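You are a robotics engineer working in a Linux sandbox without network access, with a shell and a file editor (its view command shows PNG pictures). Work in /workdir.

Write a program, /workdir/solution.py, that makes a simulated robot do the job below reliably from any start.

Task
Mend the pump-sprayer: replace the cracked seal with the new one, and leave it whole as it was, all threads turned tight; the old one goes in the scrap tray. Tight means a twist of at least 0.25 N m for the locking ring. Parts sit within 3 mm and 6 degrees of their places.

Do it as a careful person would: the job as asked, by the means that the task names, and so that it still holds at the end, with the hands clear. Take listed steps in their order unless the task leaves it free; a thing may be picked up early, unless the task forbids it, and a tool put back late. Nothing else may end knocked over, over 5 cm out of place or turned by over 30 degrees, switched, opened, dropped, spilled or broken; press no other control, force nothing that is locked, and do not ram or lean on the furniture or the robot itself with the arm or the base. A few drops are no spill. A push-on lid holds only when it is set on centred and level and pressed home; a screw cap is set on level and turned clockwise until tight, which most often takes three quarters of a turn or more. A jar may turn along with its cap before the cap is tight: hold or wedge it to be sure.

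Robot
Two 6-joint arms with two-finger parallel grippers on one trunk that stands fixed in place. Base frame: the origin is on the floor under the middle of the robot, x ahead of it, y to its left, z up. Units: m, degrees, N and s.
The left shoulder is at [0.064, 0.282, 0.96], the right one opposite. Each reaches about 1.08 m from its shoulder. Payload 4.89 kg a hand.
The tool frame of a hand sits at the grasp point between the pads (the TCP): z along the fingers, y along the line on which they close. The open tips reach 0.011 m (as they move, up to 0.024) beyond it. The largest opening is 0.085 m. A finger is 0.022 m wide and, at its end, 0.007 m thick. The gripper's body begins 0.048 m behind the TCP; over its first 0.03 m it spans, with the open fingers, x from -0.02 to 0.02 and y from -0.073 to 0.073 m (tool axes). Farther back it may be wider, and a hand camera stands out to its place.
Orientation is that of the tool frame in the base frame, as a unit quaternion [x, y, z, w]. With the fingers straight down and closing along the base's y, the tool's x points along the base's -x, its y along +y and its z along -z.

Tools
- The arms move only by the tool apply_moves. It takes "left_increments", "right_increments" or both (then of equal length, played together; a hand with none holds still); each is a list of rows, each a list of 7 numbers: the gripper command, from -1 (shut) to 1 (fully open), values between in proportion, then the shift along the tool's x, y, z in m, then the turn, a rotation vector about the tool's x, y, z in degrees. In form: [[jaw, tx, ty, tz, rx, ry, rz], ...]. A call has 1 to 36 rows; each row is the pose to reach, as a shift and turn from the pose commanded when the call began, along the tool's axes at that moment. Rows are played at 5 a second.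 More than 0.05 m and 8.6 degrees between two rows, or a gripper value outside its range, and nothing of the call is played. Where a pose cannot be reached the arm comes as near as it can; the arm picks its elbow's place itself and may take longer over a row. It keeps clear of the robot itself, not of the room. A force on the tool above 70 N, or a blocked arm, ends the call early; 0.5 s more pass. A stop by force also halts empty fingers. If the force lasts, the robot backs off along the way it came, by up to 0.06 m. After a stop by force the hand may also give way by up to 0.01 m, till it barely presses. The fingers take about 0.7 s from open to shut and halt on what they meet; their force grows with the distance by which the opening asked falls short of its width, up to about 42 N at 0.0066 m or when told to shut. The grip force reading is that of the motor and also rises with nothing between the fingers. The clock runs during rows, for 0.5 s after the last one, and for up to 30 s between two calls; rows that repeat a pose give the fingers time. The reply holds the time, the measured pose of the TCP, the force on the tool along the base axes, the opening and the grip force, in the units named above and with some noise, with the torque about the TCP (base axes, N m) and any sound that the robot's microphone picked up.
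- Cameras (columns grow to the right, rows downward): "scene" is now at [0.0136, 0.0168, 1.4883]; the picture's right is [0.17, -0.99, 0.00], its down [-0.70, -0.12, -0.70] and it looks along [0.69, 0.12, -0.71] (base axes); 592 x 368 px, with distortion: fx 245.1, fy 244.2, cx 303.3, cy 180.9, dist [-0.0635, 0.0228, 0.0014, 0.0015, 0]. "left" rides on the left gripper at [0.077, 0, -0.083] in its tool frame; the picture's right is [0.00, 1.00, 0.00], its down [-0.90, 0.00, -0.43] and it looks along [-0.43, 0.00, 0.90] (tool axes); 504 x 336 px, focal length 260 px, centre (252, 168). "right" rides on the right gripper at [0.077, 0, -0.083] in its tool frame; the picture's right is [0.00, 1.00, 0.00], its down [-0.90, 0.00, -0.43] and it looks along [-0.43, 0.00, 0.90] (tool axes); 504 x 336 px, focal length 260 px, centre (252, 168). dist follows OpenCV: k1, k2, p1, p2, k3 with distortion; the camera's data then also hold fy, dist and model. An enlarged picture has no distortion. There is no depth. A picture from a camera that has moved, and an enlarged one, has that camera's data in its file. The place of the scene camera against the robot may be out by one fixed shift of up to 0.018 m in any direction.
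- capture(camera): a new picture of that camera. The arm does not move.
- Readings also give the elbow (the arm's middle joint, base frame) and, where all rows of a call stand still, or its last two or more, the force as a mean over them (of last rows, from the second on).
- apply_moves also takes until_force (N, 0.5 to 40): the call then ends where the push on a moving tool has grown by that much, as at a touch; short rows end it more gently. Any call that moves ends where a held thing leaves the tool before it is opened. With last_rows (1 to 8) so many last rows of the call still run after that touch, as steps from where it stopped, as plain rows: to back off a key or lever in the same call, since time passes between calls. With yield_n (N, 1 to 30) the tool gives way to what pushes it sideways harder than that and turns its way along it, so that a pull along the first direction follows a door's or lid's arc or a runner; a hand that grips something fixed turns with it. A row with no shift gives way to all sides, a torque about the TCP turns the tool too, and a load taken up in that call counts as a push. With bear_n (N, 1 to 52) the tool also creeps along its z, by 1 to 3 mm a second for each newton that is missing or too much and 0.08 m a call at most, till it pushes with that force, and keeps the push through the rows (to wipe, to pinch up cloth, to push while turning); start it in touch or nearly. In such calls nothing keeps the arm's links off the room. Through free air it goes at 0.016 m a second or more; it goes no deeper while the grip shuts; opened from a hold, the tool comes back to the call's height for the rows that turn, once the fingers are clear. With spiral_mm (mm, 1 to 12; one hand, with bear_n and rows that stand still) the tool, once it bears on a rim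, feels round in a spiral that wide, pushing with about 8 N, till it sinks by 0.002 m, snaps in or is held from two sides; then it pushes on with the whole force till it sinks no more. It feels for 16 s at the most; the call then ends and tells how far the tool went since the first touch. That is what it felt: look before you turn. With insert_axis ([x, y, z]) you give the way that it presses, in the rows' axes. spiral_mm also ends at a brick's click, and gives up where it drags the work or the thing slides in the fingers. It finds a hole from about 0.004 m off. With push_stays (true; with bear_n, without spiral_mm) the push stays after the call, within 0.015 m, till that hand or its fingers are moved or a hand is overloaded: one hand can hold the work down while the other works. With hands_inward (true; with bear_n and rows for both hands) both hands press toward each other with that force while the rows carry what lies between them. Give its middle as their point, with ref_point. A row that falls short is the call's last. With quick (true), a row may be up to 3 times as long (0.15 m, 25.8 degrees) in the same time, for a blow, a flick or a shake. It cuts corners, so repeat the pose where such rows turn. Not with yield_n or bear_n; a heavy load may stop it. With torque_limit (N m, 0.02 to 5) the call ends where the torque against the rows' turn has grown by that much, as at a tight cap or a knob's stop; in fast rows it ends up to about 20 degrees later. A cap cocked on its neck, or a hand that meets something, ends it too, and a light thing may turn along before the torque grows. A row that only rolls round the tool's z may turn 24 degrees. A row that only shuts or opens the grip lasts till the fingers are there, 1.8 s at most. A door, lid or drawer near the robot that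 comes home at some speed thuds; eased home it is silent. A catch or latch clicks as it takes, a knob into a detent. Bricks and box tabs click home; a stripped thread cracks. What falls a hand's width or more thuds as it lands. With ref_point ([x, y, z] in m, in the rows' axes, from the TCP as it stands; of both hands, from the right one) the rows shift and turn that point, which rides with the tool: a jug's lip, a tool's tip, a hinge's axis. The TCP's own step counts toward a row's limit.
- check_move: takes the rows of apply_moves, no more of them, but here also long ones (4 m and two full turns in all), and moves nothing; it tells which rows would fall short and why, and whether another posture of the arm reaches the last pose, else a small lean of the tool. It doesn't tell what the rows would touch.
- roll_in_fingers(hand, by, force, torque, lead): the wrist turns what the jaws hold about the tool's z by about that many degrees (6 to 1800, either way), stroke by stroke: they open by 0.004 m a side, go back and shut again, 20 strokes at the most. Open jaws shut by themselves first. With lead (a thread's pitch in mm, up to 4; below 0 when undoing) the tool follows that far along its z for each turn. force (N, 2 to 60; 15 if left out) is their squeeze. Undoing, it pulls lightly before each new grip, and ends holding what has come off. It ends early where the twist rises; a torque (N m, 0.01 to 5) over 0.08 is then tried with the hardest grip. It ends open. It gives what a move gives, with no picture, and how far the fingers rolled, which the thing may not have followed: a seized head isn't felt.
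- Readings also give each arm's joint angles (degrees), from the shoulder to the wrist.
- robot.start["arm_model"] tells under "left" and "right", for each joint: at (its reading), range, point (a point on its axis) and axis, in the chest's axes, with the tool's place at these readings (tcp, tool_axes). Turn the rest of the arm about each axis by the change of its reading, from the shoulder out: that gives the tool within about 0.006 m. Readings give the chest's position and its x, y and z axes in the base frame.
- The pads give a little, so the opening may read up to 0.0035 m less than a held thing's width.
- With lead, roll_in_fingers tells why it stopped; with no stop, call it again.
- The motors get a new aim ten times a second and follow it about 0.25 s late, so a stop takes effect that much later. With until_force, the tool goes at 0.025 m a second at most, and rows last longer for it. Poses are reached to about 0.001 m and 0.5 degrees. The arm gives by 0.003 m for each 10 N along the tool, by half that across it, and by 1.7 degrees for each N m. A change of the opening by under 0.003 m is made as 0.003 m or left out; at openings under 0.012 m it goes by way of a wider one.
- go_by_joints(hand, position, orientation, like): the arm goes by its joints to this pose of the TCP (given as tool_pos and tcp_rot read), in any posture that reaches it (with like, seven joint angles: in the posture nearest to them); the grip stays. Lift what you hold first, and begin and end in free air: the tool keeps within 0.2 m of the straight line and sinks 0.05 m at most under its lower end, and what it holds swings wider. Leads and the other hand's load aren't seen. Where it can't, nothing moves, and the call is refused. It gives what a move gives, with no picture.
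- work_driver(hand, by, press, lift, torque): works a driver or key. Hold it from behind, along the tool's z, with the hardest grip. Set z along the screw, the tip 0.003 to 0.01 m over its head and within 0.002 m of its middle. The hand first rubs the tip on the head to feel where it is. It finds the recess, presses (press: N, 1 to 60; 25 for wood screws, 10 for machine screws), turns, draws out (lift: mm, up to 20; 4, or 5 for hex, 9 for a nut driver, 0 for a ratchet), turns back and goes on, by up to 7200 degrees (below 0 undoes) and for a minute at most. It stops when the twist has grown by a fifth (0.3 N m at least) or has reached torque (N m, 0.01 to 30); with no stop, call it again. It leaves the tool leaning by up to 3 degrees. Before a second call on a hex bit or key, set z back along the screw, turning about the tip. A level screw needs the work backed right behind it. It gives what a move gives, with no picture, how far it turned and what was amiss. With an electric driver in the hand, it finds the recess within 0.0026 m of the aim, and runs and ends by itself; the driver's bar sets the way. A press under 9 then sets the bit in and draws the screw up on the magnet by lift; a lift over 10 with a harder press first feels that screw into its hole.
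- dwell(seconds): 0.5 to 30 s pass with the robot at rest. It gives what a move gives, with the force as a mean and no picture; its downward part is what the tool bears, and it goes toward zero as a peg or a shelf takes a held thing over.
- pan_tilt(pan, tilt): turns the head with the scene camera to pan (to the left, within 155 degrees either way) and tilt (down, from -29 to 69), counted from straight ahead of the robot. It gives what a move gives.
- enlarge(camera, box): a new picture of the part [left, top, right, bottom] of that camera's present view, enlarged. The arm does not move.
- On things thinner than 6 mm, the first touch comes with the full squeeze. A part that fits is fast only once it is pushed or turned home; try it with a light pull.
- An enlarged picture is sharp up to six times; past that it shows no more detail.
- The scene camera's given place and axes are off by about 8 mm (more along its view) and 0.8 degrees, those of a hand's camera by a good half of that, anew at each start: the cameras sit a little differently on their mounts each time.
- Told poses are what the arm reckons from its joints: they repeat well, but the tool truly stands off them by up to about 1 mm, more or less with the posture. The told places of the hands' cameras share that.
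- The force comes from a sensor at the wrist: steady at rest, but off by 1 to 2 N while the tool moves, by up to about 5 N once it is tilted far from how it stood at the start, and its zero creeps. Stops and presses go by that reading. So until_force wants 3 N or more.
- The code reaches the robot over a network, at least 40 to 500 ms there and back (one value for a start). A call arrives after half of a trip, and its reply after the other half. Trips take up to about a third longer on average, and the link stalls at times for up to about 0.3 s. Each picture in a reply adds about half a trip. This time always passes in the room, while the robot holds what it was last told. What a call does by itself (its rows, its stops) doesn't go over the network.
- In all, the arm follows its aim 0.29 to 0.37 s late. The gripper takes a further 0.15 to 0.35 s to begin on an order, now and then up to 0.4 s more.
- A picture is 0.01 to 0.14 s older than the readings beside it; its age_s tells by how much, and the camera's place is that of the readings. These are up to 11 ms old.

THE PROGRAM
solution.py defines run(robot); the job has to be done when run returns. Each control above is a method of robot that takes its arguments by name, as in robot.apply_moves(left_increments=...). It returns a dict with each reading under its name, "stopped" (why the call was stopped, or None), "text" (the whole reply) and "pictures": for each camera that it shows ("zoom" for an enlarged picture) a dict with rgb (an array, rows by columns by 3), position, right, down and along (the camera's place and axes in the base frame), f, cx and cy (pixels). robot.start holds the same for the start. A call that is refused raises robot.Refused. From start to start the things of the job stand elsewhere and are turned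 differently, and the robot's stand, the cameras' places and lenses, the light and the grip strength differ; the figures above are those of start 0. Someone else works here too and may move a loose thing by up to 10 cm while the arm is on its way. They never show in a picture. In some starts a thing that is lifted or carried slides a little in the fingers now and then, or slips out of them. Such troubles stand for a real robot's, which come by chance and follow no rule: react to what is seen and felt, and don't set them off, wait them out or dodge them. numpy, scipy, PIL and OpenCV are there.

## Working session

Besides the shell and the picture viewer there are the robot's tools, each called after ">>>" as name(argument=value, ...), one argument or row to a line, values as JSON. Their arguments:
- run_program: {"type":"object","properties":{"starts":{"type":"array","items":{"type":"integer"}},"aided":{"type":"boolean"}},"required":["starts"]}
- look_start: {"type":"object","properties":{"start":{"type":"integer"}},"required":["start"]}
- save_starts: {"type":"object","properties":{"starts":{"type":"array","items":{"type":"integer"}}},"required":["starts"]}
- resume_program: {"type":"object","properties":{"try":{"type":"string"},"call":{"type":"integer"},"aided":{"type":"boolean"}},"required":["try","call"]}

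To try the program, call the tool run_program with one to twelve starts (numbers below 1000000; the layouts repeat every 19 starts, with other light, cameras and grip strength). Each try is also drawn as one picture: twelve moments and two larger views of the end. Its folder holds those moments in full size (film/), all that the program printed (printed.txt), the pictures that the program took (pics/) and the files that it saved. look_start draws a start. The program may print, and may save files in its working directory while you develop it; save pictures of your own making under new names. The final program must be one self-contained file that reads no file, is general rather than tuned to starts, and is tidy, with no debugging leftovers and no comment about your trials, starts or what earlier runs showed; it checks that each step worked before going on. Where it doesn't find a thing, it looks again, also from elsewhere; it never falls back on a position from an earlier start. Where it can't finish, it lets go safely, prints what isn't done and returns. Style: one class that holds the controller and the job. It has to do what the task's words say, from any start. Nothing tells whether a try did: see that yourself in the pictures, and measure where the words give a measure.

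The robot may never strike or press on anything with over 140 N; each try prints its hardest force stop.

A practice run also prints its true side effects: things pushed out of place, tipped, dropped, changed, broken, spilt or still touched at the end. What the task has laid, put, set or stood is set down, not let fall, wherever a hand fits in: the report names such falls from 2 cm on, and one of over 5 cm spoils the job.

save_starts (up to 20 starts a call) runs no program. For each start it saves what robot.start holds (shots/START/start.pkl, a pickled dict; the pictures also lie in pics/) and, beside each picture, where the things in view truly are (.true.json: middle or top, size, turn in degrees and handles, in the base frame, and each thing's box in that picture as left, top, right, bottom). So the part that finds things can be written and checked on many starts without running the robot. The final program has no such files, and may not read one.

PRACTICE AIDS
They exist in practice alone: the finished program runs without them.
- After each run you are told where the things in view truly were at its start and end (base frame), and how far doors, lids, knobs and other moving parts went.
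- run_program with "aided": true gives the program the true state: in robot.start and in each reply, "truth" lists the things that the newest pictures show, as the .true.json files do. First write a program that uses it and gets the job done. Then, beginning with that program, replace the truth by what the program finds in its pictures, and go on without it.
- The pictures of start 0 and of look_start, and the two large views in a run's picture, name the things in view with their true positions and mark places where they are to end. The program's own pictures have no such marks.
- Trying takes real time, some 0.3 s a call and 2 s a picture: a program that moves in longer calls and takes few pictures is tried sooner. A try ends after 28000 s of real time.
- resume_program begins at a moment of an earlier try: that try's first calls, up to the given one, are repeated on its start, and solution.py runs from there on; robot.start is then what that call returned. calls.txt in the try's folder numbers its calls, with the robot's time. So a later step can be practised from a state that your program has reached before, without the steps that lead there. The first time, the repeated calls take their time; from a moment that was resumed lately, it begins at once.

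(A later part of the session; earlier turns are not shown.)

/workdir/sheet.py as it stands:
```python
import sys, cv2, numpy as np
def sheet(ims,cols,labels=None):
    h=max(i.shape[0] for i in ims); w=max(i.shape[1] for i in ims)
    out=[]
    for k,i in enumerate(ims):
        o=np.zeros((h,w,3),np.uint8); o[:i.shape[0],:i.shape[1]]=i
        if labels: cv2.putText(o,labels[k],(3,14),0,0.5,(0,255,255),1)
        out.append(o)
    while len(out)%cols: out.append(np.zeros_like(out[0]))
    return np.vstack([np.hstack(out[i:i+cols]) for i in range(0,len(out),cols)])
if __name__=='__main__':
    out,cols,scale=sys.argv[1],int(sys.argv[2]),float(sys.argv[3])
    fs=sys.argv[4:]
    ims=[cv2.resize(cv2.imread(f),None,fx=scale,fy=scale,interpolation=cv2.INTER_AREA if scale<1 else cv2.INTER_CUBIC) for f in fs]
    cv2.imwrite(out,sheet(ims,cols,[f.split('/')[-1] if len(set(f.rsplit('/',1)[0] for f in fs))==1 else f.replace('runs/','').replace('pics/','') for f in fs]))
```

```bash
cd /workdir && cat src/f_job.py
```

```text
    # ------------------------------------------------------------------ looking

    def spot_knob(self):
        """The scene camera's place and, judged by its size, that of the plunger's knob: a yellow patch
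        over a green one."""
        for pan, tilt in ((None, None), (0, 50), (-35, 45), (35, 45), (0, 25)):
            if pan is not None:
                self.robot.pan_tilt(pan=pan, tilt=tilt)
            masks = self.colour_masks('scene', self.robot.capture(camera='scene')['pictures']['scene'])[1]
            patches = cv2.connectedComponentsWithStats(masks['yellow'].astype(np.uint8))[2][1:]
            sizes = [min(area, masks['green'][y + h:y + h + w, max(x - w // 2, 0):x + w + w // 2].sum())
                     for x, y, w, h, area in patches]
            if max(sizes, default=0) < 25:
                continue
            x, y, w, h, _ = patches[np.argmax(sizes)]
            size = np.array(masks['yellow'].shape[::-1])
            corner = np.clip((x + w / 2, y + h / 2) - size / 12, 0, size * 5 / 6)
            zoom = self.robot.enlarge(camera='scene', box=[int(v) for v in (*corner, *corner + size / 6)])
            zoom = zoom['pictures']['zoom']
            labels = ndimage.label(self.colour_masks('scene', zoom)[1]['yellow'])[0]
            rows, columns = np.nonzero(labels == np.argmax(np.bincount(labels.ravel(), minlength=2)[1:]) + 1)
            if len(rows) < 200:
                continue
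            rays = (zoom['along'] + np.outer(columns - zoom['cx'], zoom['right']) / zoom['f']
                    + np.outer(rows - zoom['cy'], zoom['down']) / zoom['f'])
            rays /= np.linalg.norm(rays, axis=1, keepdims=True)
            distance = GRIPS['plunger'][4] / np.ptp(rays @ heading(bearing(rays.mean(0)) + 90))
            if 0.3 < distance < 1.3:
                return zoom['position'], zoom['position'] + rays.mean(0) * distance
        raise RuntimeError('the sprayer is nowhere to be seen')

    def tour(self, hand, target):
        """Take pictures of a place on the counter from one high viewpoint after another."""
        if not self.steadying:
            self.park(OTHER[hand])
        if not self.held(hand):
            self.openings[hand] = 0.085
        toward = (target - ARM_BASES[hand]) * (1, 1, 0)
        distance, azimuth = min(np.linalg.norm(toward), 0.62), bearing(toward)
        for back, height, turn, tilt in ((0, 0.36, 0, 0), (0, 0.36, -75, 0), (0.08, 0.36, -30, -22),
                                         (0.2, 0.32, 0, 20), (0, 0.36, 75, 0), (0.08, 0.36, 110, -15)):
            place = ARM_BASES[hand] + heading(azimuth) * max(distance - back, 0.36)
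            pose = np.r_[place[:2], self.counter + height, azimuth + 180 + turn, tilt, 0]
            if self.reachable(hand, pose) and self.route(hand, pose):
                self.travel(hand, pose)
                yield self.capture(hand)

    def survey(self):
        """Calibrate the hand cameras, map the counter and find the things on it."""
        for hand in HANDS:
            self.park(hand)
        eye, knob = self.spot_knob()
        self.counter = knob[2] - KNOB
        views = {hand: [] for hand in HANDS}
        for hand in reversed(HANDS):
            for nearer in (1, 1, 0.85):
                aim = knob * (nearer, nearer, 1)
                views[hand] += self.tour(hand, aim)
                calibrated = self.calibrate(hand, views[hand], doubt=0.03)
                knob = eye + (knob - eye) * (self.counter + KNOB - eye[2]) / (knob - eye)[2]
                if calibrated and np.linalg.norm(knob - aim) < 0.12:
                    break
            if not calibrated:
                raise RuntimeError(f'the {hand} camera cannot make out the counter')
        everything = views['left'] + views['right']
        bare = self.bare_counter(everything)
        self.room = ndimage.distance_transform_edt(ndimage.binary_dilation(bare, iterations=30)) * CELL
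        self.places['tank'] = (None, frame(knob - UP * KNOB))
        self.places.update({part: ('tank', frame(UP * SEATS[part])) for part in SEATS if part != 'new seal'})
        for name, within in (('tank', 0.1), ('block', 0.55), ('tray', 0.55), ('new seal', 0.55)):
            self.places.setdefault(name, (None, frame(knob - UP)))
            if not self.detect(name, everything, self.spots(CELL, knob, within)):
                self.find(name, knob, within)
        self.chart(bare)
        self.touch_counter()
        for hand in HANDS:
            self.calibrate(hand, views[hand], doubt=0)
        for name in ('tank', 'block', 'tray', 'new seal'):
            self.measure(name, everything)

    def touch_counter(self):
        """Feel for the counter's exact height with the left fingertips."""
        tips = frame(UP * (self.fingertip(0) + 0.01), (180, 0, 0))
        pose = self.free_place('left', tips, 0.0, self.where('block')[:3, 3])[1]
        self.openings['left'] = 0.0
        self.travel('left', pose)
        if not self.move('left', pose - np.r_[UP * 0.018, 0, 0, 0], step=0.002, until_force=5):
            raise RuntimeError('the counter is not where the cameras put it')
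        height = self.pose('left')[2] - self.fingertip(0)
        self.move('left', pose)
        if abs(height - self.counter) < 0.005:
            self.counter = height

    def root(self, name):
        """The thing at the bottom of the stack that a thing belongs to."""
        parent = self.places[name][0]
        return name if parent is None or parent in HANDS else self.root(parent)

    def top_points(self, name):
        """Points of the upper end of a thing and of what rides on it."""
        points = self.skin(self.group(name))[0]
        return points[points[:, 2] > points[:, 2].max() - 0.06]

    def look(self, hand, name):
        """Measure a thing closely from where the hand is; tell whether it is where it was thought to be."""
        root = self.root(name)
        view = self.enlarge(hand, np.vstack([self.top_points(name), self.skin([name])[0][::9]])
                            if root != 'tank' else self.top_points(root))
        if root == name and name not in ('tank', *BOXES):
            return self.measure(name, [view], (0.003, 0.003, 0.002, 3, 3, 0))
        found = self.measure(root, [view], CLOSE_UP[root])
        if root == name:
            return found
        return self.measure(name, [view], (0.002, 0.002, 0.003, 2, 2, 0))

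    def find(self, name, near=None, within=0.16):
        """Look for a thing that isn't where it was thought to be, from more and more sides."""
        near = self.where(name)[:3, 3] if near is None else near
        for hand in HANDS:
            if hand == 'right' and self.steadying:
                self.let_go()
            views = []
            for view in self.tour(hand, near):
                views.append(view)
                if len(views) > 1 and self.recognise(name, views, near, within + 0.05 * (len(views) - 2)):
                    self.park(hand)
                    return
        raise RuntimeError(f'the {name} is nowhere to be seen')

    def recognise(self, name, views, near, within):
        """Search views for a thing, first on what it rode on and then on the counter."""
        root = self.root(name)
        if (root != name and self.detect(root, views, self.spots(CELL, self.where(root)[:3, 3], 0.16))
                and self.measure(name, views, (0.004, 0.004, 0.004, 4, 4, 0))):
            return True
        return self.detect(name, views, self.spots(CELL, near, within))

    def review(self):
        """After a mishap, find out what the hands still hold and where the things now stand."""
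        for hand in HANDS:
            if not self.gripping(hand):
                self.drop(hand)
        views = list(self.tour('left', self.where('tank')[:3, 3]))
        self.park('left')
        for name in [name for name, (parent, _) in self.places.items() if parent is None]:
            if not (self.measure(name, views, least=0.4) and (name != 'tank' or self.steadying or self.orient(views))
                    or self.detect(name, views, self.spots(CELL, self.where(name)[:3, 3], 0.25))):
                self.find(name)

    # ------------------------------------------------------------------ taking and setting down

    @staticmethod
    def spun(where, offset):
        """Frames at an offset from a frame, once for every 15 degrees of turn about that frame's axis."""
        return where @ frame(np.zeros((24, 3)), np.outer(np.arange(24) * 15, UP)) @ offset

    def free_place(self, hand, offset, opening, near):
        """The nearest spot on the counter with room around it, and a pose that puts the tool at an offset from it."""
        others = cKDTree(self.skin([name for name in self.places if name not in self.held(hand)])[0][:, :2])
        spots = self.spots(0.055, every=6)
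        gaps = others.query(spots[:, :2])[0]
        open_air = cKDTree(np.vstack([self.fixtures, -UP])[:, :2]).query(spots[:, :2])[0]
        cost = (np.linalg.norm((spots - near)[:, :2], axis=1) + 6 * np.maximum(0.085 - gaps, 0)
                + 6 * np.maximum(0.12 - open_air, 0))
        for index in np.argsort(cost):
            if gaps[index] > 0.05 and self.reachable(hand, np.r_[spots[index, :2], self.counter + 0.2, 180, 0, 0]):
                pose = self.choose(hand, self.spun(frame(spots[index]), offset), opening, UP * 0.15)
                if pose is not None:
                    return frame(spots[index]), pose
        raise RuntimeError('there is no free place on the counter')

    def headroom(self, name, point):
        """How far a thing, with what rides on it, stands up over a point."""
        points = self.skin([other for other in self.group(name)])[0] - point
        return points[np.hypot(*points[:, :2].T) < 0.03, 2].max(initial=0)

    def waist(self, name):
        """Frame of a part at the height where it is gripped."""
        return levelled(self.where(name) @ frame(UP * GRIPS[name][0]))

    def grasps(self, name, tilts):
        """Tool frames for gripping a part, and how far each leans."""
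        offsets = [tool_frame((0, 0, 0, 0, tilt, 0)) @ frame(-UP * GRIPS[name][1]) for tilt in tilts]
        return np.vstack([self.spun(self.waist(name), offset) for offset in offsets]), np.repeat(np.abs(tilts), 24)

    def grasp_pose(self, hand, name, rate=None):
        """The best pose for gripping a part and the rise to hover over it, or None. `rate` adds a cost
        for each of an array of tool frames."""
        tools, lean = self.grasps(name, (0, 10, -10, 18, -18))
        rise = max(0.045, self.headroom(name, tools[0, :3, 3]) + 0.033)
        pose = self.choose(hand, tools, GRIPS[name][2], UP * rise, [name] if name != 'tank' else ['ring'],
                           lean / 6 + (rate(tools) if rate else 0))
        return pose if pose is None else (pose, np.r_[UP * rise, 0, 0, 0])

    def grasp(self, hand, name, rate=None):
        """Hover over a part, measure it, come down round it and grip it."""
        opening, squeeze, width = GRIPS[name][2:]
        for _ in range(5):
            self.openings[hand] = opening
            plan = self.grasp_pose(hand, name, rate)
            if plan is None:
                raise RuntimeError(f'the {hand} hand cannot get at the {name}')
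            self.travel(hand, plan[0] + plan[1])
            if not self.look(hand, name):
                self.find(name)
                continue
            pose, rise = self.grasp_pose(hand, name, rate) or (np.zeros(6), 0)
            if np.abs(pose - plan[0])[:3].max() > 0.015 or np.abs(pose - plan[0])[3:].max() > 8:
                continue
            self.move(hand, pose + rise)
            centre = self.waist(name)[:3, 3]
            if (not self.move(hand, pose, step=0.005, until_force=7) and self.look(hand, name)
                    and np.linalg.norm(aside := self.waist(name)[:3, 3] - centre) < 0.005):
                self.move(hand, pose + np.r_[aside[:2], 0, 0, 0, 0])
                if abs(self.grip(hand, squeeze) - width) < 0.004:
                    self.attach(name, hand)
                    return
                self.grip(hand, opening)
            self.move(hand, self.pose(hand) + rise)
        raise RuntimeError(f'the {name} could not be gripped')

    def release(self, hand, name, site):
        """Open the fingers and rise clear of a part that now rests on a site."""
        self.attach(name, site)
        self.grip(hand, GRIPS[name][2])
        pose = self.pose(hand)
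        self.move(hand, pose + np.r_[UP * max(0.045, self.headroom(name, pose[:3]) + 0.033), 0, 0, 0], step=0.02)

    def take(self, name):
        """Lift a part clear of what it stands in; returns the hand that holds it."""
        site = self.places[name][0]
        if site == 'tank':
            self.steady()
        hand = 'left'
        if self.grasp_pose(hand, name) is None and site != 'tank':
            self.let_go()
            self.park(hand)
            hand = 'right'
        if (name, site) == ('ring', 'tank'):
            self.unscrew()
        else:
            self.grasp(hand, name)
        pose, foot = self.pose(hand), self.where(name)[:3, 3]
        rise = max(0.03, (self.headroom(site, foot) if site else 0) + 0.012)
        if not (self.draw_barrel(rise) if (name, site) == ('barrel', 'tank') else self.lift(hand, UP * rise)):
            self.lower(hand, name, pose, foot[2] + 0.004)
            self.release(hand, name, site)
            raise RuntimeError(f'the {name} does not come free')
        self.check_load(hand, name)
        return hand

    def lift(self, hand, shift):
        """Raise a part slowly; returns whether nothing held it back."""
        return not self.move(hand, self.pose(hand) + np.r_[shift, 0, 0, 0], step=0.004, until_force=10)

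    def draw_barrel(self, rise):
        """Draw the barrel out through the very middle of the seal, which comes up with it if the two
        rub. Returns whether it came out alone."""
        seal = next(name for name in ('old seal', 'new seal') if self.places[name][0] == 'tank')
        if not self.lift('left', UP * 0.04):
            return False
        view = self.enlarge('left', self.skin([seal, 'barrel'])[0])
        if not self.measure(seal, [view], (0.002, 0.002, 0.001, 1, 1, 0)):
            return False
        self.fit('barrel', [view], (0, 0.001, 0, 0.5, 0, 0), self.where('left'))
        aside = (self.where(seal) - self.where('barrel'))[:3, 3] * (1, 1, 0)
        self.lift('left', aside.clip(-0.002, 0.002))
        if not self.lift('left', UP * (rise - 0.04)):
            return False
        return self.measure(seal, [self.enlarge('left', self.skin([seal])[0])], (0.002, 0.002, 0.001, 1, 1, 0))

    def drop(self, hand, site=None):
        """Note that a hand no longer holds its load."""
        for name in [name for name, (parent, _) in self.places.items() if parent == hand]:
            self.attach(name, site)

    def seat(self, name, site):
        """Frame of a part that sits in its place on a site."""
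< truncated lines 279-340 >
... not go into its place')

    def misfit(self, name, site):
        """How far a part is from its place on a site: sideways and upward in m, and its lean in degrees."""
        offset = np.linalg.inv(self.seat(name, site)) @ self.where(name)
        return np.hypot(*offset[:2, 3]), offset[2, 3], np.degrees(np.arccos(min(offset[2, 2], 1)))

    def sits(self, hand, name, site):
        """Look at a part that has been set down and tell whether it sits as it should."""
        if not self.look(hand, name):
            return False
        if site is None:
            return True
        aside, above, lean = self.misfit(name, site)
        if site == 'tank':
            return aside < 0.003 and abs(above) < 0.003 and lean < 5
        return aside < 0.03 and above < 0.012

    def transfer(self, name, site):
        """Bring a part to its place on a site, or with no site to a free spot, and check it there."""
        for attempt in range(6):
            try:
                if attempt:
                    self.review()
                hand = self.places[name][0]
                hand = hand if hand in HANDS else self.take(name)
                if name == 'old seal':
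                    self.let_go()
                self.set_down(hand, name, site)
                if (name, site) == ('new seal', 'tank'):
                    self.press_seal(hand)
                if (name, site) == ('ring', 'tank'):
                    self.screw_on()
                if self.sits(hand, name, site):
                    if hand == 'right':
                        self.park(hand)
                    return
                trouble = f'the {name} does not sit right'
            except RuntimeError as error:
                trouble = str(error)
            print(f'Trying again: {trouble}.')
        raise RuntimeError(trouble)

    def press_seal(self, hand):
        """Push the new seal home with the fingertips on its rim."""
        if not self.look(hand, 'new seal'):
            raise RuntimeError('the new seal is not on the neck')
        self.grip(hand, 0.03)
        pose = np.r_[self.seat('new seal', 'tank')[:3, 3] + UP * (0.014 + self.fingertip(0.03)), self.pose(hand)[3], 0, 0]
        self.move(hand, pose + np.r_[UP * 0.012, 0, 0, 0])
        self.move(hand, pose - np.r_[UP * 0.012, 0, 0, 0], step=0.002, until_force=15)
        self.move(hand, pose + np.r_[UP * 0.04, 0, 0, 0], step=0.02)
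        self.grip(hand, GRIPS['new seal'][2])

    # ------------------------------------------------------------------ the tank and its ring

    def handle_poses(self):
        """The right hand's pose on the tank's handle, and the one from which it goes there."""
        tool = self.where('tank') @ tool_frame(HANDLE_GRIP)
        return self.as_pose('right', np.array([tool, tool @ frame(-UP * 0.07)]))

    def steady(self):
        """Hold the tank by its handle with the right hand."""
        for _ in range(4):
            if self.steadying:
                return
            self.openings['right'] = 0.06
            before = self.handle_poses()[1]
            self.travel('right', before)
            if not self.measure('tank', [self.capture('right')], (0.0015, 0.0015, 0.001, 0, 0, 1), least=0.33):
                self.find('tank')
                continue
            grip, ready = self.handle_poses()
            if np.linalg.norm((ready - before)[:3]) > 0.02:
                continue
            self.move('right', ready)
            if not self.move('right', grip, step=0.005, until_force=7):
                self.steadying = 0.012 < self.grip('right', 0.0) < 0.024
            if not self.steadying:
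                self.grip('right', 0.06)
                self.move('right', ready, step=0.02)
        if not self.steadying:
            raise RuntimeError("the tank's handle could not be gripped")

    def let_go(self):
        """Take the right hand off the tank's handle and out of the way."""
        if self.steadying:
            self.steadying = False
            self.grip('right', 0.06)
            self.move('right', self.as_pose('right', self.where('right') @ frame(-UP * 0.07)), step=0.02)
            self.park('right')

    def screw(self, degrees, step, **limits):
        """Roll the left hand along the ring's thread, anticlockwise from above for positive degrees.
        Returns whether the twist stopped it."""
        calls = int(abs(degrees) / step / 33) + 1
        angles = np.linspace(0, -degrees / calls, int(abs(degrees) / calls / step) + 2)[1:]
        angles = np.r_[angles, angles[-1], angles[-1]]
        for _ in range(calls):
            stopped = self.send('left', frame(np.outer(angles / 360 * PITCH, UP), np.outer(angles, UP)), **limits)
            if stopped and 'asked' not in stopped:
                raise RuntimeError(f'the left hand was stopped: {stopped}')
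            if stopped:
                return True
        return False

    def grasp_ring(self, twist):
        """Grip the ring on the tank upright, with the wrist wound up to about this angle."""
        def rate(tools):
            poses = self.as_pose('left', tools)
            wound = poses[:, 3] - self.wrist('left', tools)[1]
            upright = -tools[:, :3, 2] @ self.where('ring')[:3, 2] > 0.997
            return np.where(upright, np.abs(wound - twist), np.inf)
        self.grasp('left', 'ring', rate)

    def unscrew(self):
        """Turn the ring to the end of its thread; it is left in the left hand."""
        for stroke in range(3):
            if stroke:
                self.release('left', 'ring', 'tank')
            self.grasp_ring(-135)
            if self.screw(THREAD / PITCH * 120 + 38, 6, torque_limit=2):
                self.release('left', 'ring', 'tank')
                raise RuntimeError('the ring does not turn')

    def screw_on(self):
        """Turn the ring down its thread, stroke by stroke, till the twist shows that it is tight."""
        self.steady()
        for _ in range(6):
            self.grasp_ring(135)
            end, zero, twist = self.pose('left')[3] - 260, self.read('left', 'ft_torque')[2], 0
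            while twist < TIGHT and self.pose('left')[3] > end + 3:
                if self.screw(end - self.pose('left')[3], 3, torque_limit=0.15):
                    for step in range(20):
                        self.screw(-1.5, 2)
                        twist = self.read('left', 'ft_torque')[2] - zero
                        if twist >= TIGHT or (step > 6 and twist < 0.1):
                            break
            self.release('left', 'ring', 'tank')
            if twist >= TIGHT:
                self.let_go()
                return
        raise RuntimeError('the ring does not tighten')

    def suits(self, where):
        """Whether both hands can do their work on the tank when it stands at this frame."""
        before, self.places['tank'] = self.places['tank'], (None, where)
        holds = self.handle_poses()
        top = self.as_pose('left', where @ tool_frame((0, 0, 0.16, 0, 0, 0)))
        sweep = np.array([np.r_[top[:3], azimuth, 0, 0] for azimuth in
                          self.wrist('left', tool_frame(top))[1] + np.linspace(-150, 150, 13)])
        fine = (self.reachable('right', holds, 0.02).all()
                and self.reachable('left', sweep + np.r_[UP * 0.135, 0, 0, 0], 0.012).all())
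        if fine:
            centres, radii = self.balls('right', holds, 0.06)
            aside = cKDTree(self.skin(['block'])[0][:, :2]).query(centres[..., :2])[0] - radii
            others = cKDTree(np.vstack([self.skin(['tray', 'new seal'])[0], self.fixtures]))
            swept, sizes = self.balls('left', sweep, 0.076)
            fine = (aside.min() > 0.09 and (others.query(centres)[0] - radii).min() > 0.015
                    and (others.query(swept)[0] - sizes).min() > 0.015)
        self.places['tank'] = before
        return fine

    def stands(self, near, yaw, within, gap):
        """Frames where the tank would stand on the counter, `gap` clear of the other things, sorted by
        how little they differ from a place and a yaw."""
        spots = np.vstack([near, self.spots(0.07, near, within, every=6)])
        trials = np.array([(*spot, turn) for spot in spots for turn in range(-165, 181, 15)])
        cost = np.linalg.norm(trials[:, :3] - near, axis=1) + np.abs(trials[:, 3]) / 1200
        frames = frame(trials[:, :3], np.outer(trials[:, 3] + yaw, UP))
        others = cKDTree(self.skin([name for name in self.places if name not in self.group('tank')])[0][:, :2])
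        gaps = others.query(apply(frames, np.array([(0, 0, 0), (0.105, 0, 0), (-0.105, 0, 0)]))[..., :2])[0]
        clear = (gaps - (0.055, 0.012, 0.012)).min(1) > gap
        return frames[clear][np.argsort(cost[clear])]

    def carry_cost(self, hand, goal):
        """A function that rates grips on the tank by how well they serve to carry it to a frame."""
        def rate(tools):
            start = self.as_pose(hand, tools)
            end = self.as_pose(hand, goal @ np.linalg.inv(self.where('tank')) @ tools)
            ends = np.stack([end, end + np.r_[UP * 0.07, 0, 0, 0]])
            gaps = self.gauge(hand, GRIPS['tank'][2], self.group('tank'), load=False)(end)
            fine = self.reachable(hand, ends, 0.004).all(0) & (gaps.min(1) > 0.01) & (np.abs(end - start)[:, 3] < 181)
            return np.where(fine, 0, np.inf)
        return rate

    def carrier(self, goal):
        """The hand that can carry the tank straight to a frame, if there is one."""
        start = self.where('tank')
        body = apply(np.linalg.inv(start), self.skin(['tank'])[0][::7])
        shares = np.linspace(0, 1, 20)[:, None]
        way = frame(start[:3, 3] + shares * (goal - start)[:3, 3] + UP * CARRY,
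                    (bearing(start[:3, 0]) + shares * wrap(bearing(goal[:3, 0]) - bearing(start[:3, 0]))) * UP)
        others = np.vstack([self.skin([name for name in BOXES])[0], self.fixtures])
        if cKDTree(others).query(apply(way, body), distance_upper_bound=0.01)[0].min() < 0.01:
            return None
        return next((hand for hand in reversed(HANDS)
                     if self.grasp_pose(hand, 'tank', self.carry_cost(hand, goal))), None)

    def shift_tank(self, goals):
        """Carry the tank by its ring, just over the counter, to the first of these frames that a hand
        can bring it to."""
        hand, goal = next(((hand, goal) for goal in goals if (hand := self.carrier(goal))), (None, None))
        if hand is None:
            raise RuntimeError('there is no place to carry the sprayer to')
        self.park(OTHER[hand])
        self.grasp(hand, 'tank', self.carry_cost(hand, goal))
        end, lift = self.as_pose(hand, goal @ np.linalg.inv(self.places['tank'][1])), np.r_[UP * CARRY, 0, 0, 0]
        try:
            self.move(hand, self.pose(hand) + lift, step=0.005)
            self.move(hand, end + lift, step=0.015)
        finally:
            self.move(hand, self.pose(hand) - lift * 1.3, step=0.003, until_force=6)
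            self.release(hand, 'tank', None)
        if not self.measure('tank', [self.capture(hand)]):
            self.find('tank')

    def bring_tank(self, content, goals):
        """Move the tank, to the frames that `goals` yields, till `content` is with where it stands."""
        for _ in range(4):
            if content():
                return
            try:
                self.shift_tank(goals())
            except RuntimeError as trouble:
                print(f'Trying again: {trouble}.')
                self.find('tank')
        if not content():
            raise RuntimeError('the sprayer could not be moved')

    def make_room(self):
        """Have the tank stand where both hands can work on it and the other things are free."""
        def stands(within, gap):
            where = self.where('tank')
            return self.stands(np.r_[where[:2, 3], self.counter], bearing(where[:3, 0]), within, gap)

        def content():
            return any(abs(wrap(bearing(where[:3, 0]) - bearing(self.where('tank')[:3, 0]))) < 1
                       and self.suits(where) for where in stands(0, 0.04)[:1])

        def roomy(where):
            return all(self.suits(where @ frame(shift, UP * turn)) for shift, turn in
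                       (((0, 0, 0), 0), ((0.006, 0.006, 0), 4), ((-0.006, -0.006, 0), -4)))
        self.bring_tank(content, lambda: filter(roomy, stands(0.35, 0.055)))

    def put_back(self, home):
        """Stand the tank where it was found, or as near to that as there is room."""
        def content():
            offset = np.linalg.inv(home) @ self.where('tank')
            return np.hypot(*offset[:2, 3]) < 0.025 and abs(bearing(offset[:3, 0])) < 17
        self.bring_tank(content, lambda: self.stands(home[:3, 3], bearing(home[:3, 0]), 0.1, 0.004))

    # ------------------------------------------------------------------ the job

    def seal_at_tank(self):
        """Whether the new seal lies so close to the tank that the two may be caught in each other."""
        return np.linalg.norm((self.where('new seal') - self.where('tank'))[:2, 3]) < 0.082

    def mend(self):
        """Do the job; if that fails, let go safely and say what is left."""
        steps = [('plunger', 'block'), ('ring', None), ('barrel', 'block'), ('old seal', 'tray'),
                 ('new seal', 'tank'), ('barrel', 'tank'), ('ring', 'tank'), ('plunger', 'tank')]
        try:
            self.survey()
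            found = self.where('tank')
            home = frame((*found[:2, 3], self.counter), UP * bearing(found[:3, 0]))
            wedged = self.seal_at_tank()
            self.make_room()
            if wedged:
                self.review()
                if self.seal_at_tank():
                    self.attach('new seal', 'tank')
                    self.put_back(home)
                    raise RuntimeError("the new seal is stuck in the tank's wall, so the sprayer is left unopened")
            while steps:
                self.transfer(*steps[0])
                steps.pop(0)
            self.put_back(home)
            print('The sprayer has its new seal and is whole again; the old seal is in the tray.')
        except (RuntimeError, self.robot.Refused) as trouble:
            undone = [f'{name} to the {site or "counter"}' for name, site in steps] or ['sprayer back to its place']
            print(f'Stopped: {trouble}. Not done: {", ".join(undone)}.')
        self.withdraw()

    def withdraw(self):
        """Set down whatever is held and take both hands away."""
        for hand in HANDS:
            try:
                for name in self.held(hand)[:1]:
                    self.set_down(hand, name, None)
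                if hand == 'right':
                    self.let_go()
                self.park(hand)
            except (RuntimeError, self.robot.Refused) as trouble:
                print(f'The {hand} hand could not be taken away: {trouble}.')


def run(robot):
    SprayerMender(robot).mend()
```

```bash
cd /workdir && sed -n 275,345p src/f_job.py; cat dev.py
```

```text
            self.attach(name, site)

    def seat(self, name, site):
        """Frame of a part that sits in its place on a site."""
        foot = levelled(self.where(site)).copy()
        foot[2, 3] = self.counter
        offset = {'tank': UP * SEATS[name], 'tray': UP * 0.004}.get(site)
        return foot @ frame((HOLES[name][0], 0, 0.005) if site == 'block' else offset)

    def placing(self, hand, name, site):
        """Where a held part is to rest, the hand's pose for that, and the rise to hover over it."""
        opening, in_hand = GRIPS[name][2], np.linalg.inv(self.places[name][1])
        if site is None:
            return *self.free_place(hand, in_hand, opening, self.where('tank')[:3, 3]), np.r_[UP * 0.03, 0, 0, 0]
        seat = self.seat(name, site)
        rise = UP * max(0.03, self.headroom(site, seat[:3, 3]) + 0.012)
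        pose = self.choose(hand, self.spun(seat, in_hand), opening, rise, ['tank'] if name == 'new seal' else [])
        if pose is None:
            raise RuntimeError(f'the {hand} hand has no room to set the {name} down')
        return seat, pose, np.r_[rise, 0, 0, 0]

    def check_load(self, hand, name):
        """Make sure that a part is still in the hand, and measure how it lies there."""
        if not self.gripping(hand):
            self.drop(hand)
            raise RuntimeError(f'the {name} is no longer in the hand')
        self.measure_held(name, self.enlarge(hand, self.skin([name])[0]))

    def lower(self, hand, name, pose, height):
        """Lower a part and tell whether it comes to rest at its height. Where it catches above that,
        feel round for the way in."""
        for _ in range(4):
            touched = self.move(hand, np.r_[self.pose(hand)[:2], pose[2] - 0.007, pose[3:]], step=0.004, until_force=6)
            caught = self.where(name)[2, 3]
            if caught < height:
                return touched
            self.send(hand, frame(np.zeros((3, 3))), bear_n=5, spiral_mm=3,
                      insert_axis=(-self.where(hand)[2, :3]).tolist())
            if self.where(name)[2, 3] > caught - 0.0015:
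                break
            self.move(hand, self.pose(hand) + np.r_[UP * 0.002, 0, 0, 0])
        return False

    def set_down(self, hand, name, site):
        """Carry a part over its place, measure both, and lower it till it rests there."""
        slack = 0.003 + THREAD if (name, site) == ('ring', 'tank') else 0.0035
        for _ in range(5):
            seat, planned, rise = self.placing(hand, name, site)
            peek = planned + rise - np.r_[heading(planned[3]) * 0.025, 0, 0, 0]
            self.travel(hand, peek if site and self.route(hand, peek) else planned + rise)
            if site:
                mouth = apply(seat, circle(0.03, rise[2] - 0.018, 8))
                view = self.enlarge(hand, mouth if site == 'tank' else np.vstack([mouth, self.skin([site])[0]]))
                if not self.measure(site, [view], CLOSE_UP[site]):
                    self.find(site)
                    continue
            self.check_load(hand, name)
            seat, pose, rise = self.placing(hand, name, site)
            if np.abs(pose - planned)[:3].max() > 0.012 or np.abs(pose - planned)[3:].max() > 8:
                continue
            self.move(hand, pose + rise)
            if self.lower(hand, name, pose, seat[2, 3] + slack):
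                self.release(hand, name, site)
                return
            self.move(hand, pose + rise, step=0.01)
        raise RuntimeError(f'the {name} does not go into its place')

    def misfit(self, name, site):
        """How far a part is from its place on a site: sideways and upward in m, and its lean in degrees."""
        offset = np.linalg.inv(self.seat(name, site)) @ self.where(name)
        return np.hypot(*offset[:2, 3]), offset[2, 3], np.degrees(np.arccos(min(offset[2, 2], 1)))

# ---------------------------------------------------------------- development wrapper
import time, traceback, pickle, functools
np.set_printoptions(precision=1, suppress=True, linewidth=220)
TN={'tank':'pump sprayer tank','block':'parts block','tray':'scrap tray','new seal':'new seal','old seal':'cracked seal','barrel':'pump barrel','ring':'locking ring','plunger':'pump plunger'}
LEN={'new seal':.014,'old seal':.014,'barrel':.104,'ring':.03,'plunger':.098,'block':.05,'tray':.025,'tank':.15}
class Tap:
    def __init__(s,r): s.r=r; s.start=r.start; s.Refused=r.Refused; s.n=0; s.truth={}; s.clock=0
    def __getattr__(s,k):
        def call(**kw):
            s.n+=1; rep=getattr(s.r,k)(**kw); s.clock=rep.get('clock',s.clock)
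            for x in rep.get('truth') or []: s.truth[x['name']]=dict(x,n=s.n)
            ex=[l for l in rep['text'].split('\n') if l and not l.startswith(('left_','right_','chest','head pan','clock','left joints','right joints'))] if k=='apply_moves' else []
            ex=[l for l in ex if 'as was asked' not in l and 'amount asked' not in l]
            if ex: LOG('   !!',k,ex)
            return rep
        return call
_log=open('log.txt','w'); _depth=[0]; _tap=[None]
def LOG(*a): print('%4d %6.1f'%(_tap[0].n,_tap[0].clock),' '*_depth[0],*a,file=_log,flush=True)
class Dev(SprayerMender):
    k=0; _e=0; _p=-1
    def fit(s,*a,**k):
        e=super().fit(*a,**k); s._e=max(e,s._e); return e
    def coloured_share(s,*a):
        r=super().coloured_share(*a)
        if len(a)>2: s._p=r
        else: s._c=r
        return r
    def measure(s,name,views,*a,**k):
        s._c=s._p=-1; s._e=0; T0=s.where(name); return s.report(name,views,T0,super().measure(name,views,*a,**k))
    def measure_held(s,name,view):
        s._c=-1; s._e=0; T0=s.where(name); return s.report(name,[view],T0,super().measure_held(name,view))
    def report(s,name,views,T0,ok):
        T=s.where(name); c=T[:3,3]+T[:3,2]*LEN[name]/2
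        if name=='tank': c=c+T[:3,0]*.0035
        t=s.robot.truth.get(TN[name]); err=''
        if t and t['n']>=s.robot.n-1: err='err %s truetilt %s'%((c-t['centre'])*1000,t['tilt'])+(' yawerr %.1f'%wrap(bearing(T[:3,0])-t['yaw']) if name=='tank' else '')
        par=s.places[name][0]
        LOG('measure %s on %s: %s e%.2f c%.2f at %s lean %.1f moved %s'%(name,par,'ok' if ok else 'FAIL',s._e,s._c,T[:3,3]*1000,np.degrees(np.arccos(min(1,T[2,2]))),(T-T0)[:3,3]*1000),err+(' p%.2f'%s._p if name=='tank' else ''),('rel %s'%(s.places[name][1][:3,3]*1000) if par else ''),('w %.1f N %.1f'%(s.read(par,'gripper_width')*1000,s.read(par,'finger_force')) if par in HANDS else ''))
        vw=views[-1]; im=vw['raw'][:,:,::-1].copy()
        for u in s.project(vw,s.outline(vw,s.group(name))[0]): cv2.circle(im,(int(round(u[0]*4)),int(round(u[1]*4))),3,(255,0,255) if ok else (0,0,255),-1,cv2.LINE_AA,2)
        cv2.imwrite('m%03d_%s%s.jpg'%(s.robot.n,name.replace(' ',''),'' if ok else '_FAIL'),im)
        return ok
    def move(s,hand,*c,**k):
        r=super().move(hand,*c,**k)
        if 'until_force' in k: LOG('guarded',hand,'stop' if r else 'free','short',(s.pose(hand)-c[-1])[:3]*1000,'z %.1f'%(s.pose(hand)[2]*1000),'F',s.read(hand,'contact_force'))
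        return r
    def lift(s,hand,shift):
        LOG('lift',np.round(shift*1000,2).tolist()); return super().lift(hand,shift)
    def grip(s,hand,w):
        r=super().grip(hand,w); LOG('grip',hand,w,'->',r,'N',s.read(hand,'finger_force'),'F',s.read(hand,'contact_force')); return r
    def screw(s,d,st,**k):
        r=super().screw(d,st,**k); LOG('screw %.1f'%d,r,'az %.1f z %.1f'%(s.pose('left')[3],s.pose('left')[2]*1000),'T',s.read('left','ft_torque').tolist(),'F',s.read('left','contact_force')); return r
    def travel(s,hand,goal):
        LOG('travel',hand,goal*(1000,1000,1000,1,1,1)); return super().travel(hand,goal)
    def dump(s,tag):
        pickle.dump({'poses':{h:s.pose(h) for h in HANDS},**{k:v for k,v in s.__dict__.items() if k not in('robot','shapes','cells','readings')}},open('state_%03d_%s.pkl'%(s.robot.n,tag),'wb'))
def _wrap(n):
    f=getattr(Dev,n)
    def g(s,*a,**k):
        LOG('>',n,*[x for x in a if isinstance(x,(str,type(None)))]); _depth[0]+=1; t=time.process_time()
        if n in('transfer','put_back','make_room'): s.room=s.room.astype('f2'); s.dump(n); s.room=s.room.astype('f8')
        try:
            r=f(s,*a,**k)
            if n in('spot_knob',): LOG('=',r[1]*1000)
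            if n in('calibrate','touch_counter'): LOG('=',r,'counter %.1f'%(s.counter*1000),{h:s.mounts[h][:3,3]*1000 for h in HANDS})
            return r
        except Exception as e: LOG('RAISE',n,repr(e)); raise
        finally: _depth[0]-=1
    setattr(Dev,n,g)
for _n in 'review survey spot_knob calibrate touch_counter find detect grasp release take set_down transfer draw_barrel press_seal steady let_go unscrew screw_on shift_tank make_room put_back withdraw'.split(): _wrap(_n)
def snap(d,hand,tag):
    cv2.imwrite('x%03d_%s.jpg'%(d.robot.n+1,tag),d.robot.capture(camera=hand)['pictures'][hand]['rgb'][:,:,::-1])
def tru(d,name):
    t=d.robot.truth.get(TN[name]); return t and (np.array(t['centre'])*1000,t['tilt'],t['n'])
def V(*a): return np.array(a+(0,)*(6-len(a)),float)
def run(robot):
    _tap[0]=Tap(robot); robot.start.setdefault('pictures',{}); d=Dev(_tap[0])
    if 'STATE' in globals():
        d.__dict__.update(pickle.loads(zlib.decompress(base64.b64decode(STATE)))); d.room=d.room.astype('f8'); _tap[0].n=CALL
        d.readings=d.robot.dwell(seconds=0.5)
    try: MAIN(d)
    except Exception: LOG(traceback.format_exc()); print(traceback.format_exc()[-600:])
    import resource; LOG('END cpu %.0f mem %d'%(time.process_time(),resource.getrusage(0).ru_maxrss/1024))
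def MAIN(d): d.mend()
```

```bash
cd /workdir && python3 sheet.py tmp/s.png 3 1 runs/041_start240/x1*.jpg && ls -la tmp/s.png
```

```text
-rw-r--r-- 1 agent agent 1852089 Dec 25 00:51 tmp/s.png
```

View /workdir/tmp/s.png

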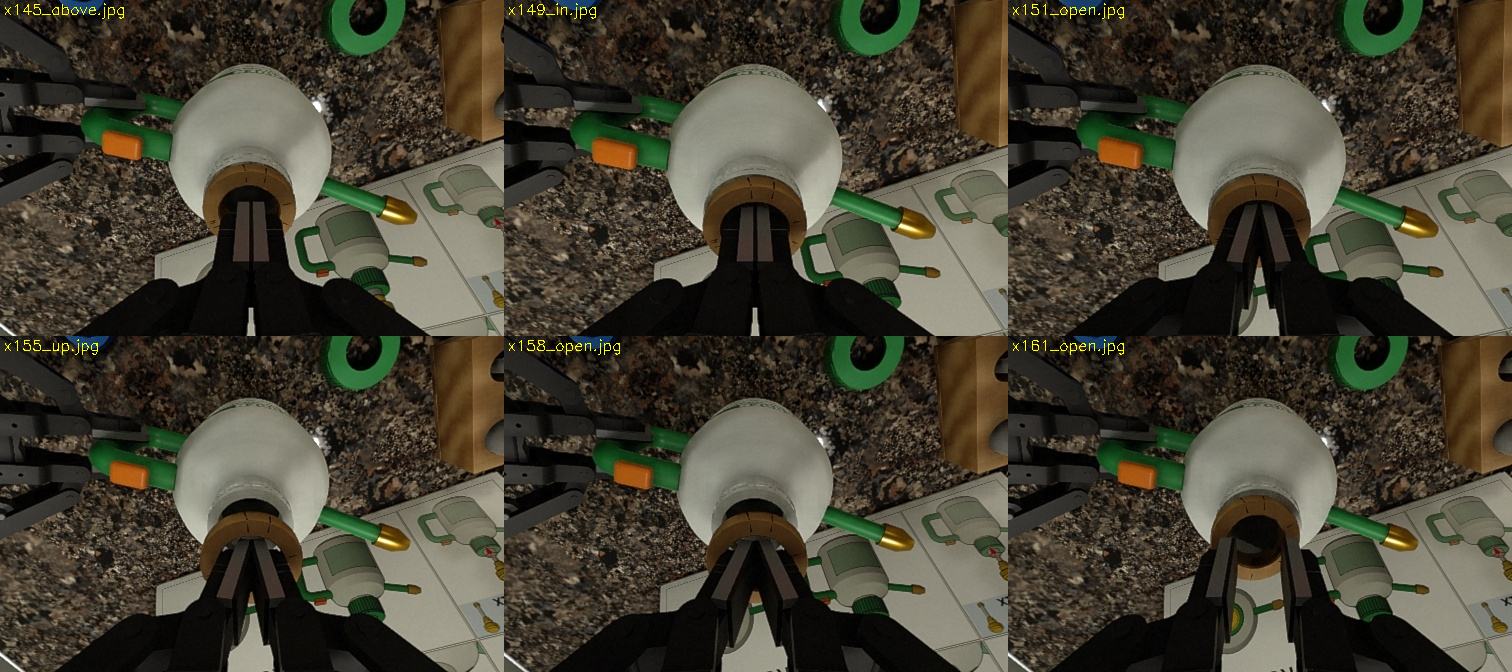

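```bash
cd /workdir && cat > tmp/slides.py <<'E'
import glob,re,sys
for f in sorted(glob.glob('runs/03[47]_*/log.txt'))+sorted(glob.glob('runs/03[0-3]_*/log.txt')):
    out=[];cur=None
    for l in open(f):
        m=re.match(r'\s*(\d+)\s+([\d.]+)\s+measure (.+?) on (left|right): (\w+).*rel \[(.*?)\] w ([\d.]+) N ([\d.]+)',l)
        if m:
            n=m[3]; z=float(m[6].split()[2])
            if cur!=n: out.append('| '+n[:7]); cur=n
            out.append('%.0f'%z+('' if m[5]=='ok' else '?'))
        if '!!' in l and 'left the tool' in l: out.append('LEFT')
        if '> release' in l: cur=None
    print(f[5:-8],' '.join(out))
E
python3 tmp/slides.py | cut -c1-220
```

```text
034_start193 
034_start194 
034_start202 
034_start204 | plunger 97 97 97 | ring 28 28 | barrel 113 113 | old sea 31 30 | new sea 30 30 | barrel 116 117 | ring 24 25 | plunger 96 96
034_start205 | plunger 98 100 | ring 26 26 | barrel 115 116 | old sea 31 32 | new sea 30 32 | barrel 115 113 | ring 25 25 | plunger 97 97
034_start209 | plunger 96 98 | ring 25 26 | barrel 116 115
034_start221 | plunger 96 96 | ring 26 26 | barrel 115 116 | old sea 31 30 | new sea 31 32 | barrel 116 115 | ring 26 25 | plunger 97 97
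034_start222 | plunger 96 96 | ring 24 24 | barrel 114 115 | old sea 30 30 | new sea 29 29 | barrel 114 111 | ring 25 25 | plunger 97 96
034_start224 | plunger 96 95 | ring 25 25 | barrel 115 115 | old sea 32 32 | new sea 31 31 | new sea 31 32 | barrel 115 113 | ring 24 25 | plunger 95 96
034_start227 | plunger 96 98 | ring 26 26 | barrel 115 116 | old sea 30 29 | new sea 31 31 | barrel 116 115 | ring 24 24 | plunger 95 96
037_start228 | plunger 96 97 97 | ring 25 26 | barrel 114 114 | old sea 32 32 | new sea 31 31 | barrel 115 114 | ring 25 25 | plunger 98 97
037_start229 | plunger 96 96 | ring 25 25 | barrel 115 114 | old sea 29 28 | new sea 30 30 | barrel 114 113 | ring 24 24 | plunger 97 97
037_start230 | plunger 96 97 97 | ring 26 27 | barrel 114 114 | old sea 30 30 | new sea 31 31 | barrel 114 113 | ring 24 25 | plunger 97 96
037_start232 | plunger 96 96 | ring 25 25 | barrel 114 114 | old sea 30 29 | new sea 30 31 | barrel 113 114 | ring 24 24 | plunger 96 97
037_start236 | plunger 95 96 | ring 25 25 24 | barrel 114 113 | old sea 31 30 | new sea 30 30 | barrel 115 116 | ring 24 24 | plunger 96 96 LEFT
037_start237 | plunger 96 96 | ring 25 25 | barrel 115 114 | old sea 34 33 | new sea 31 31 | barrel 114 113 | ring 24 24 | plunger 97 96
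037_start238 | plunger 96 96 | ring 26 26 | barrel 116 116 | old sea 32 32 | new sea 30 30 | barrel 114 114 | ring 24 24 | plunger 96 97
037_start239 | plunger 96 97 | ring 25 25 | barrel 114 114 | old sea 30 30 | new sea 31 31 | barrel 116 114 | ring 25 25 | plunger 96 95
037_start240 | plunger 97 97 | ring 25 26 | barrel 117 120 | old sea 30 29 | new sea 31 LEFT
037_start243 | plunger 97 97 97 | ring 25 25 | barrel 114 114
030_start7 LEFT
031_start193 
031_start194 
031_start201 | plunger 97 96 | ring 26 26 | barrel 115 116 | old sea 31 32 | new sea 30 30 | barrel 115 115 | ring 24 25 | plunger 97 97
031_start202 | plunger 96 96 | ring 26 26 | barrel 115 116 | old sea 31 LEFT
031_start203 
031_start204 
031_start205 | plunger 96 97 | ring 25 25 | barrel 116 120 | old sea 31 LEFT
031_start206 | plunger 97 96 | ring 25 25 | barrel 116 116 | old sea 29 29 | new sea 31 32 | barrel 114 114 | ring 24 24 | plunger 97 97
031_start208 | plunger 97 96 | ring 27 27 | barrel 113 114 | old sea 31 30 | new sea 32 32 | barrel 117 116 | ring 24 25 | plunger 96 97
032_start202 LEFT
033_start202 LEFT
```

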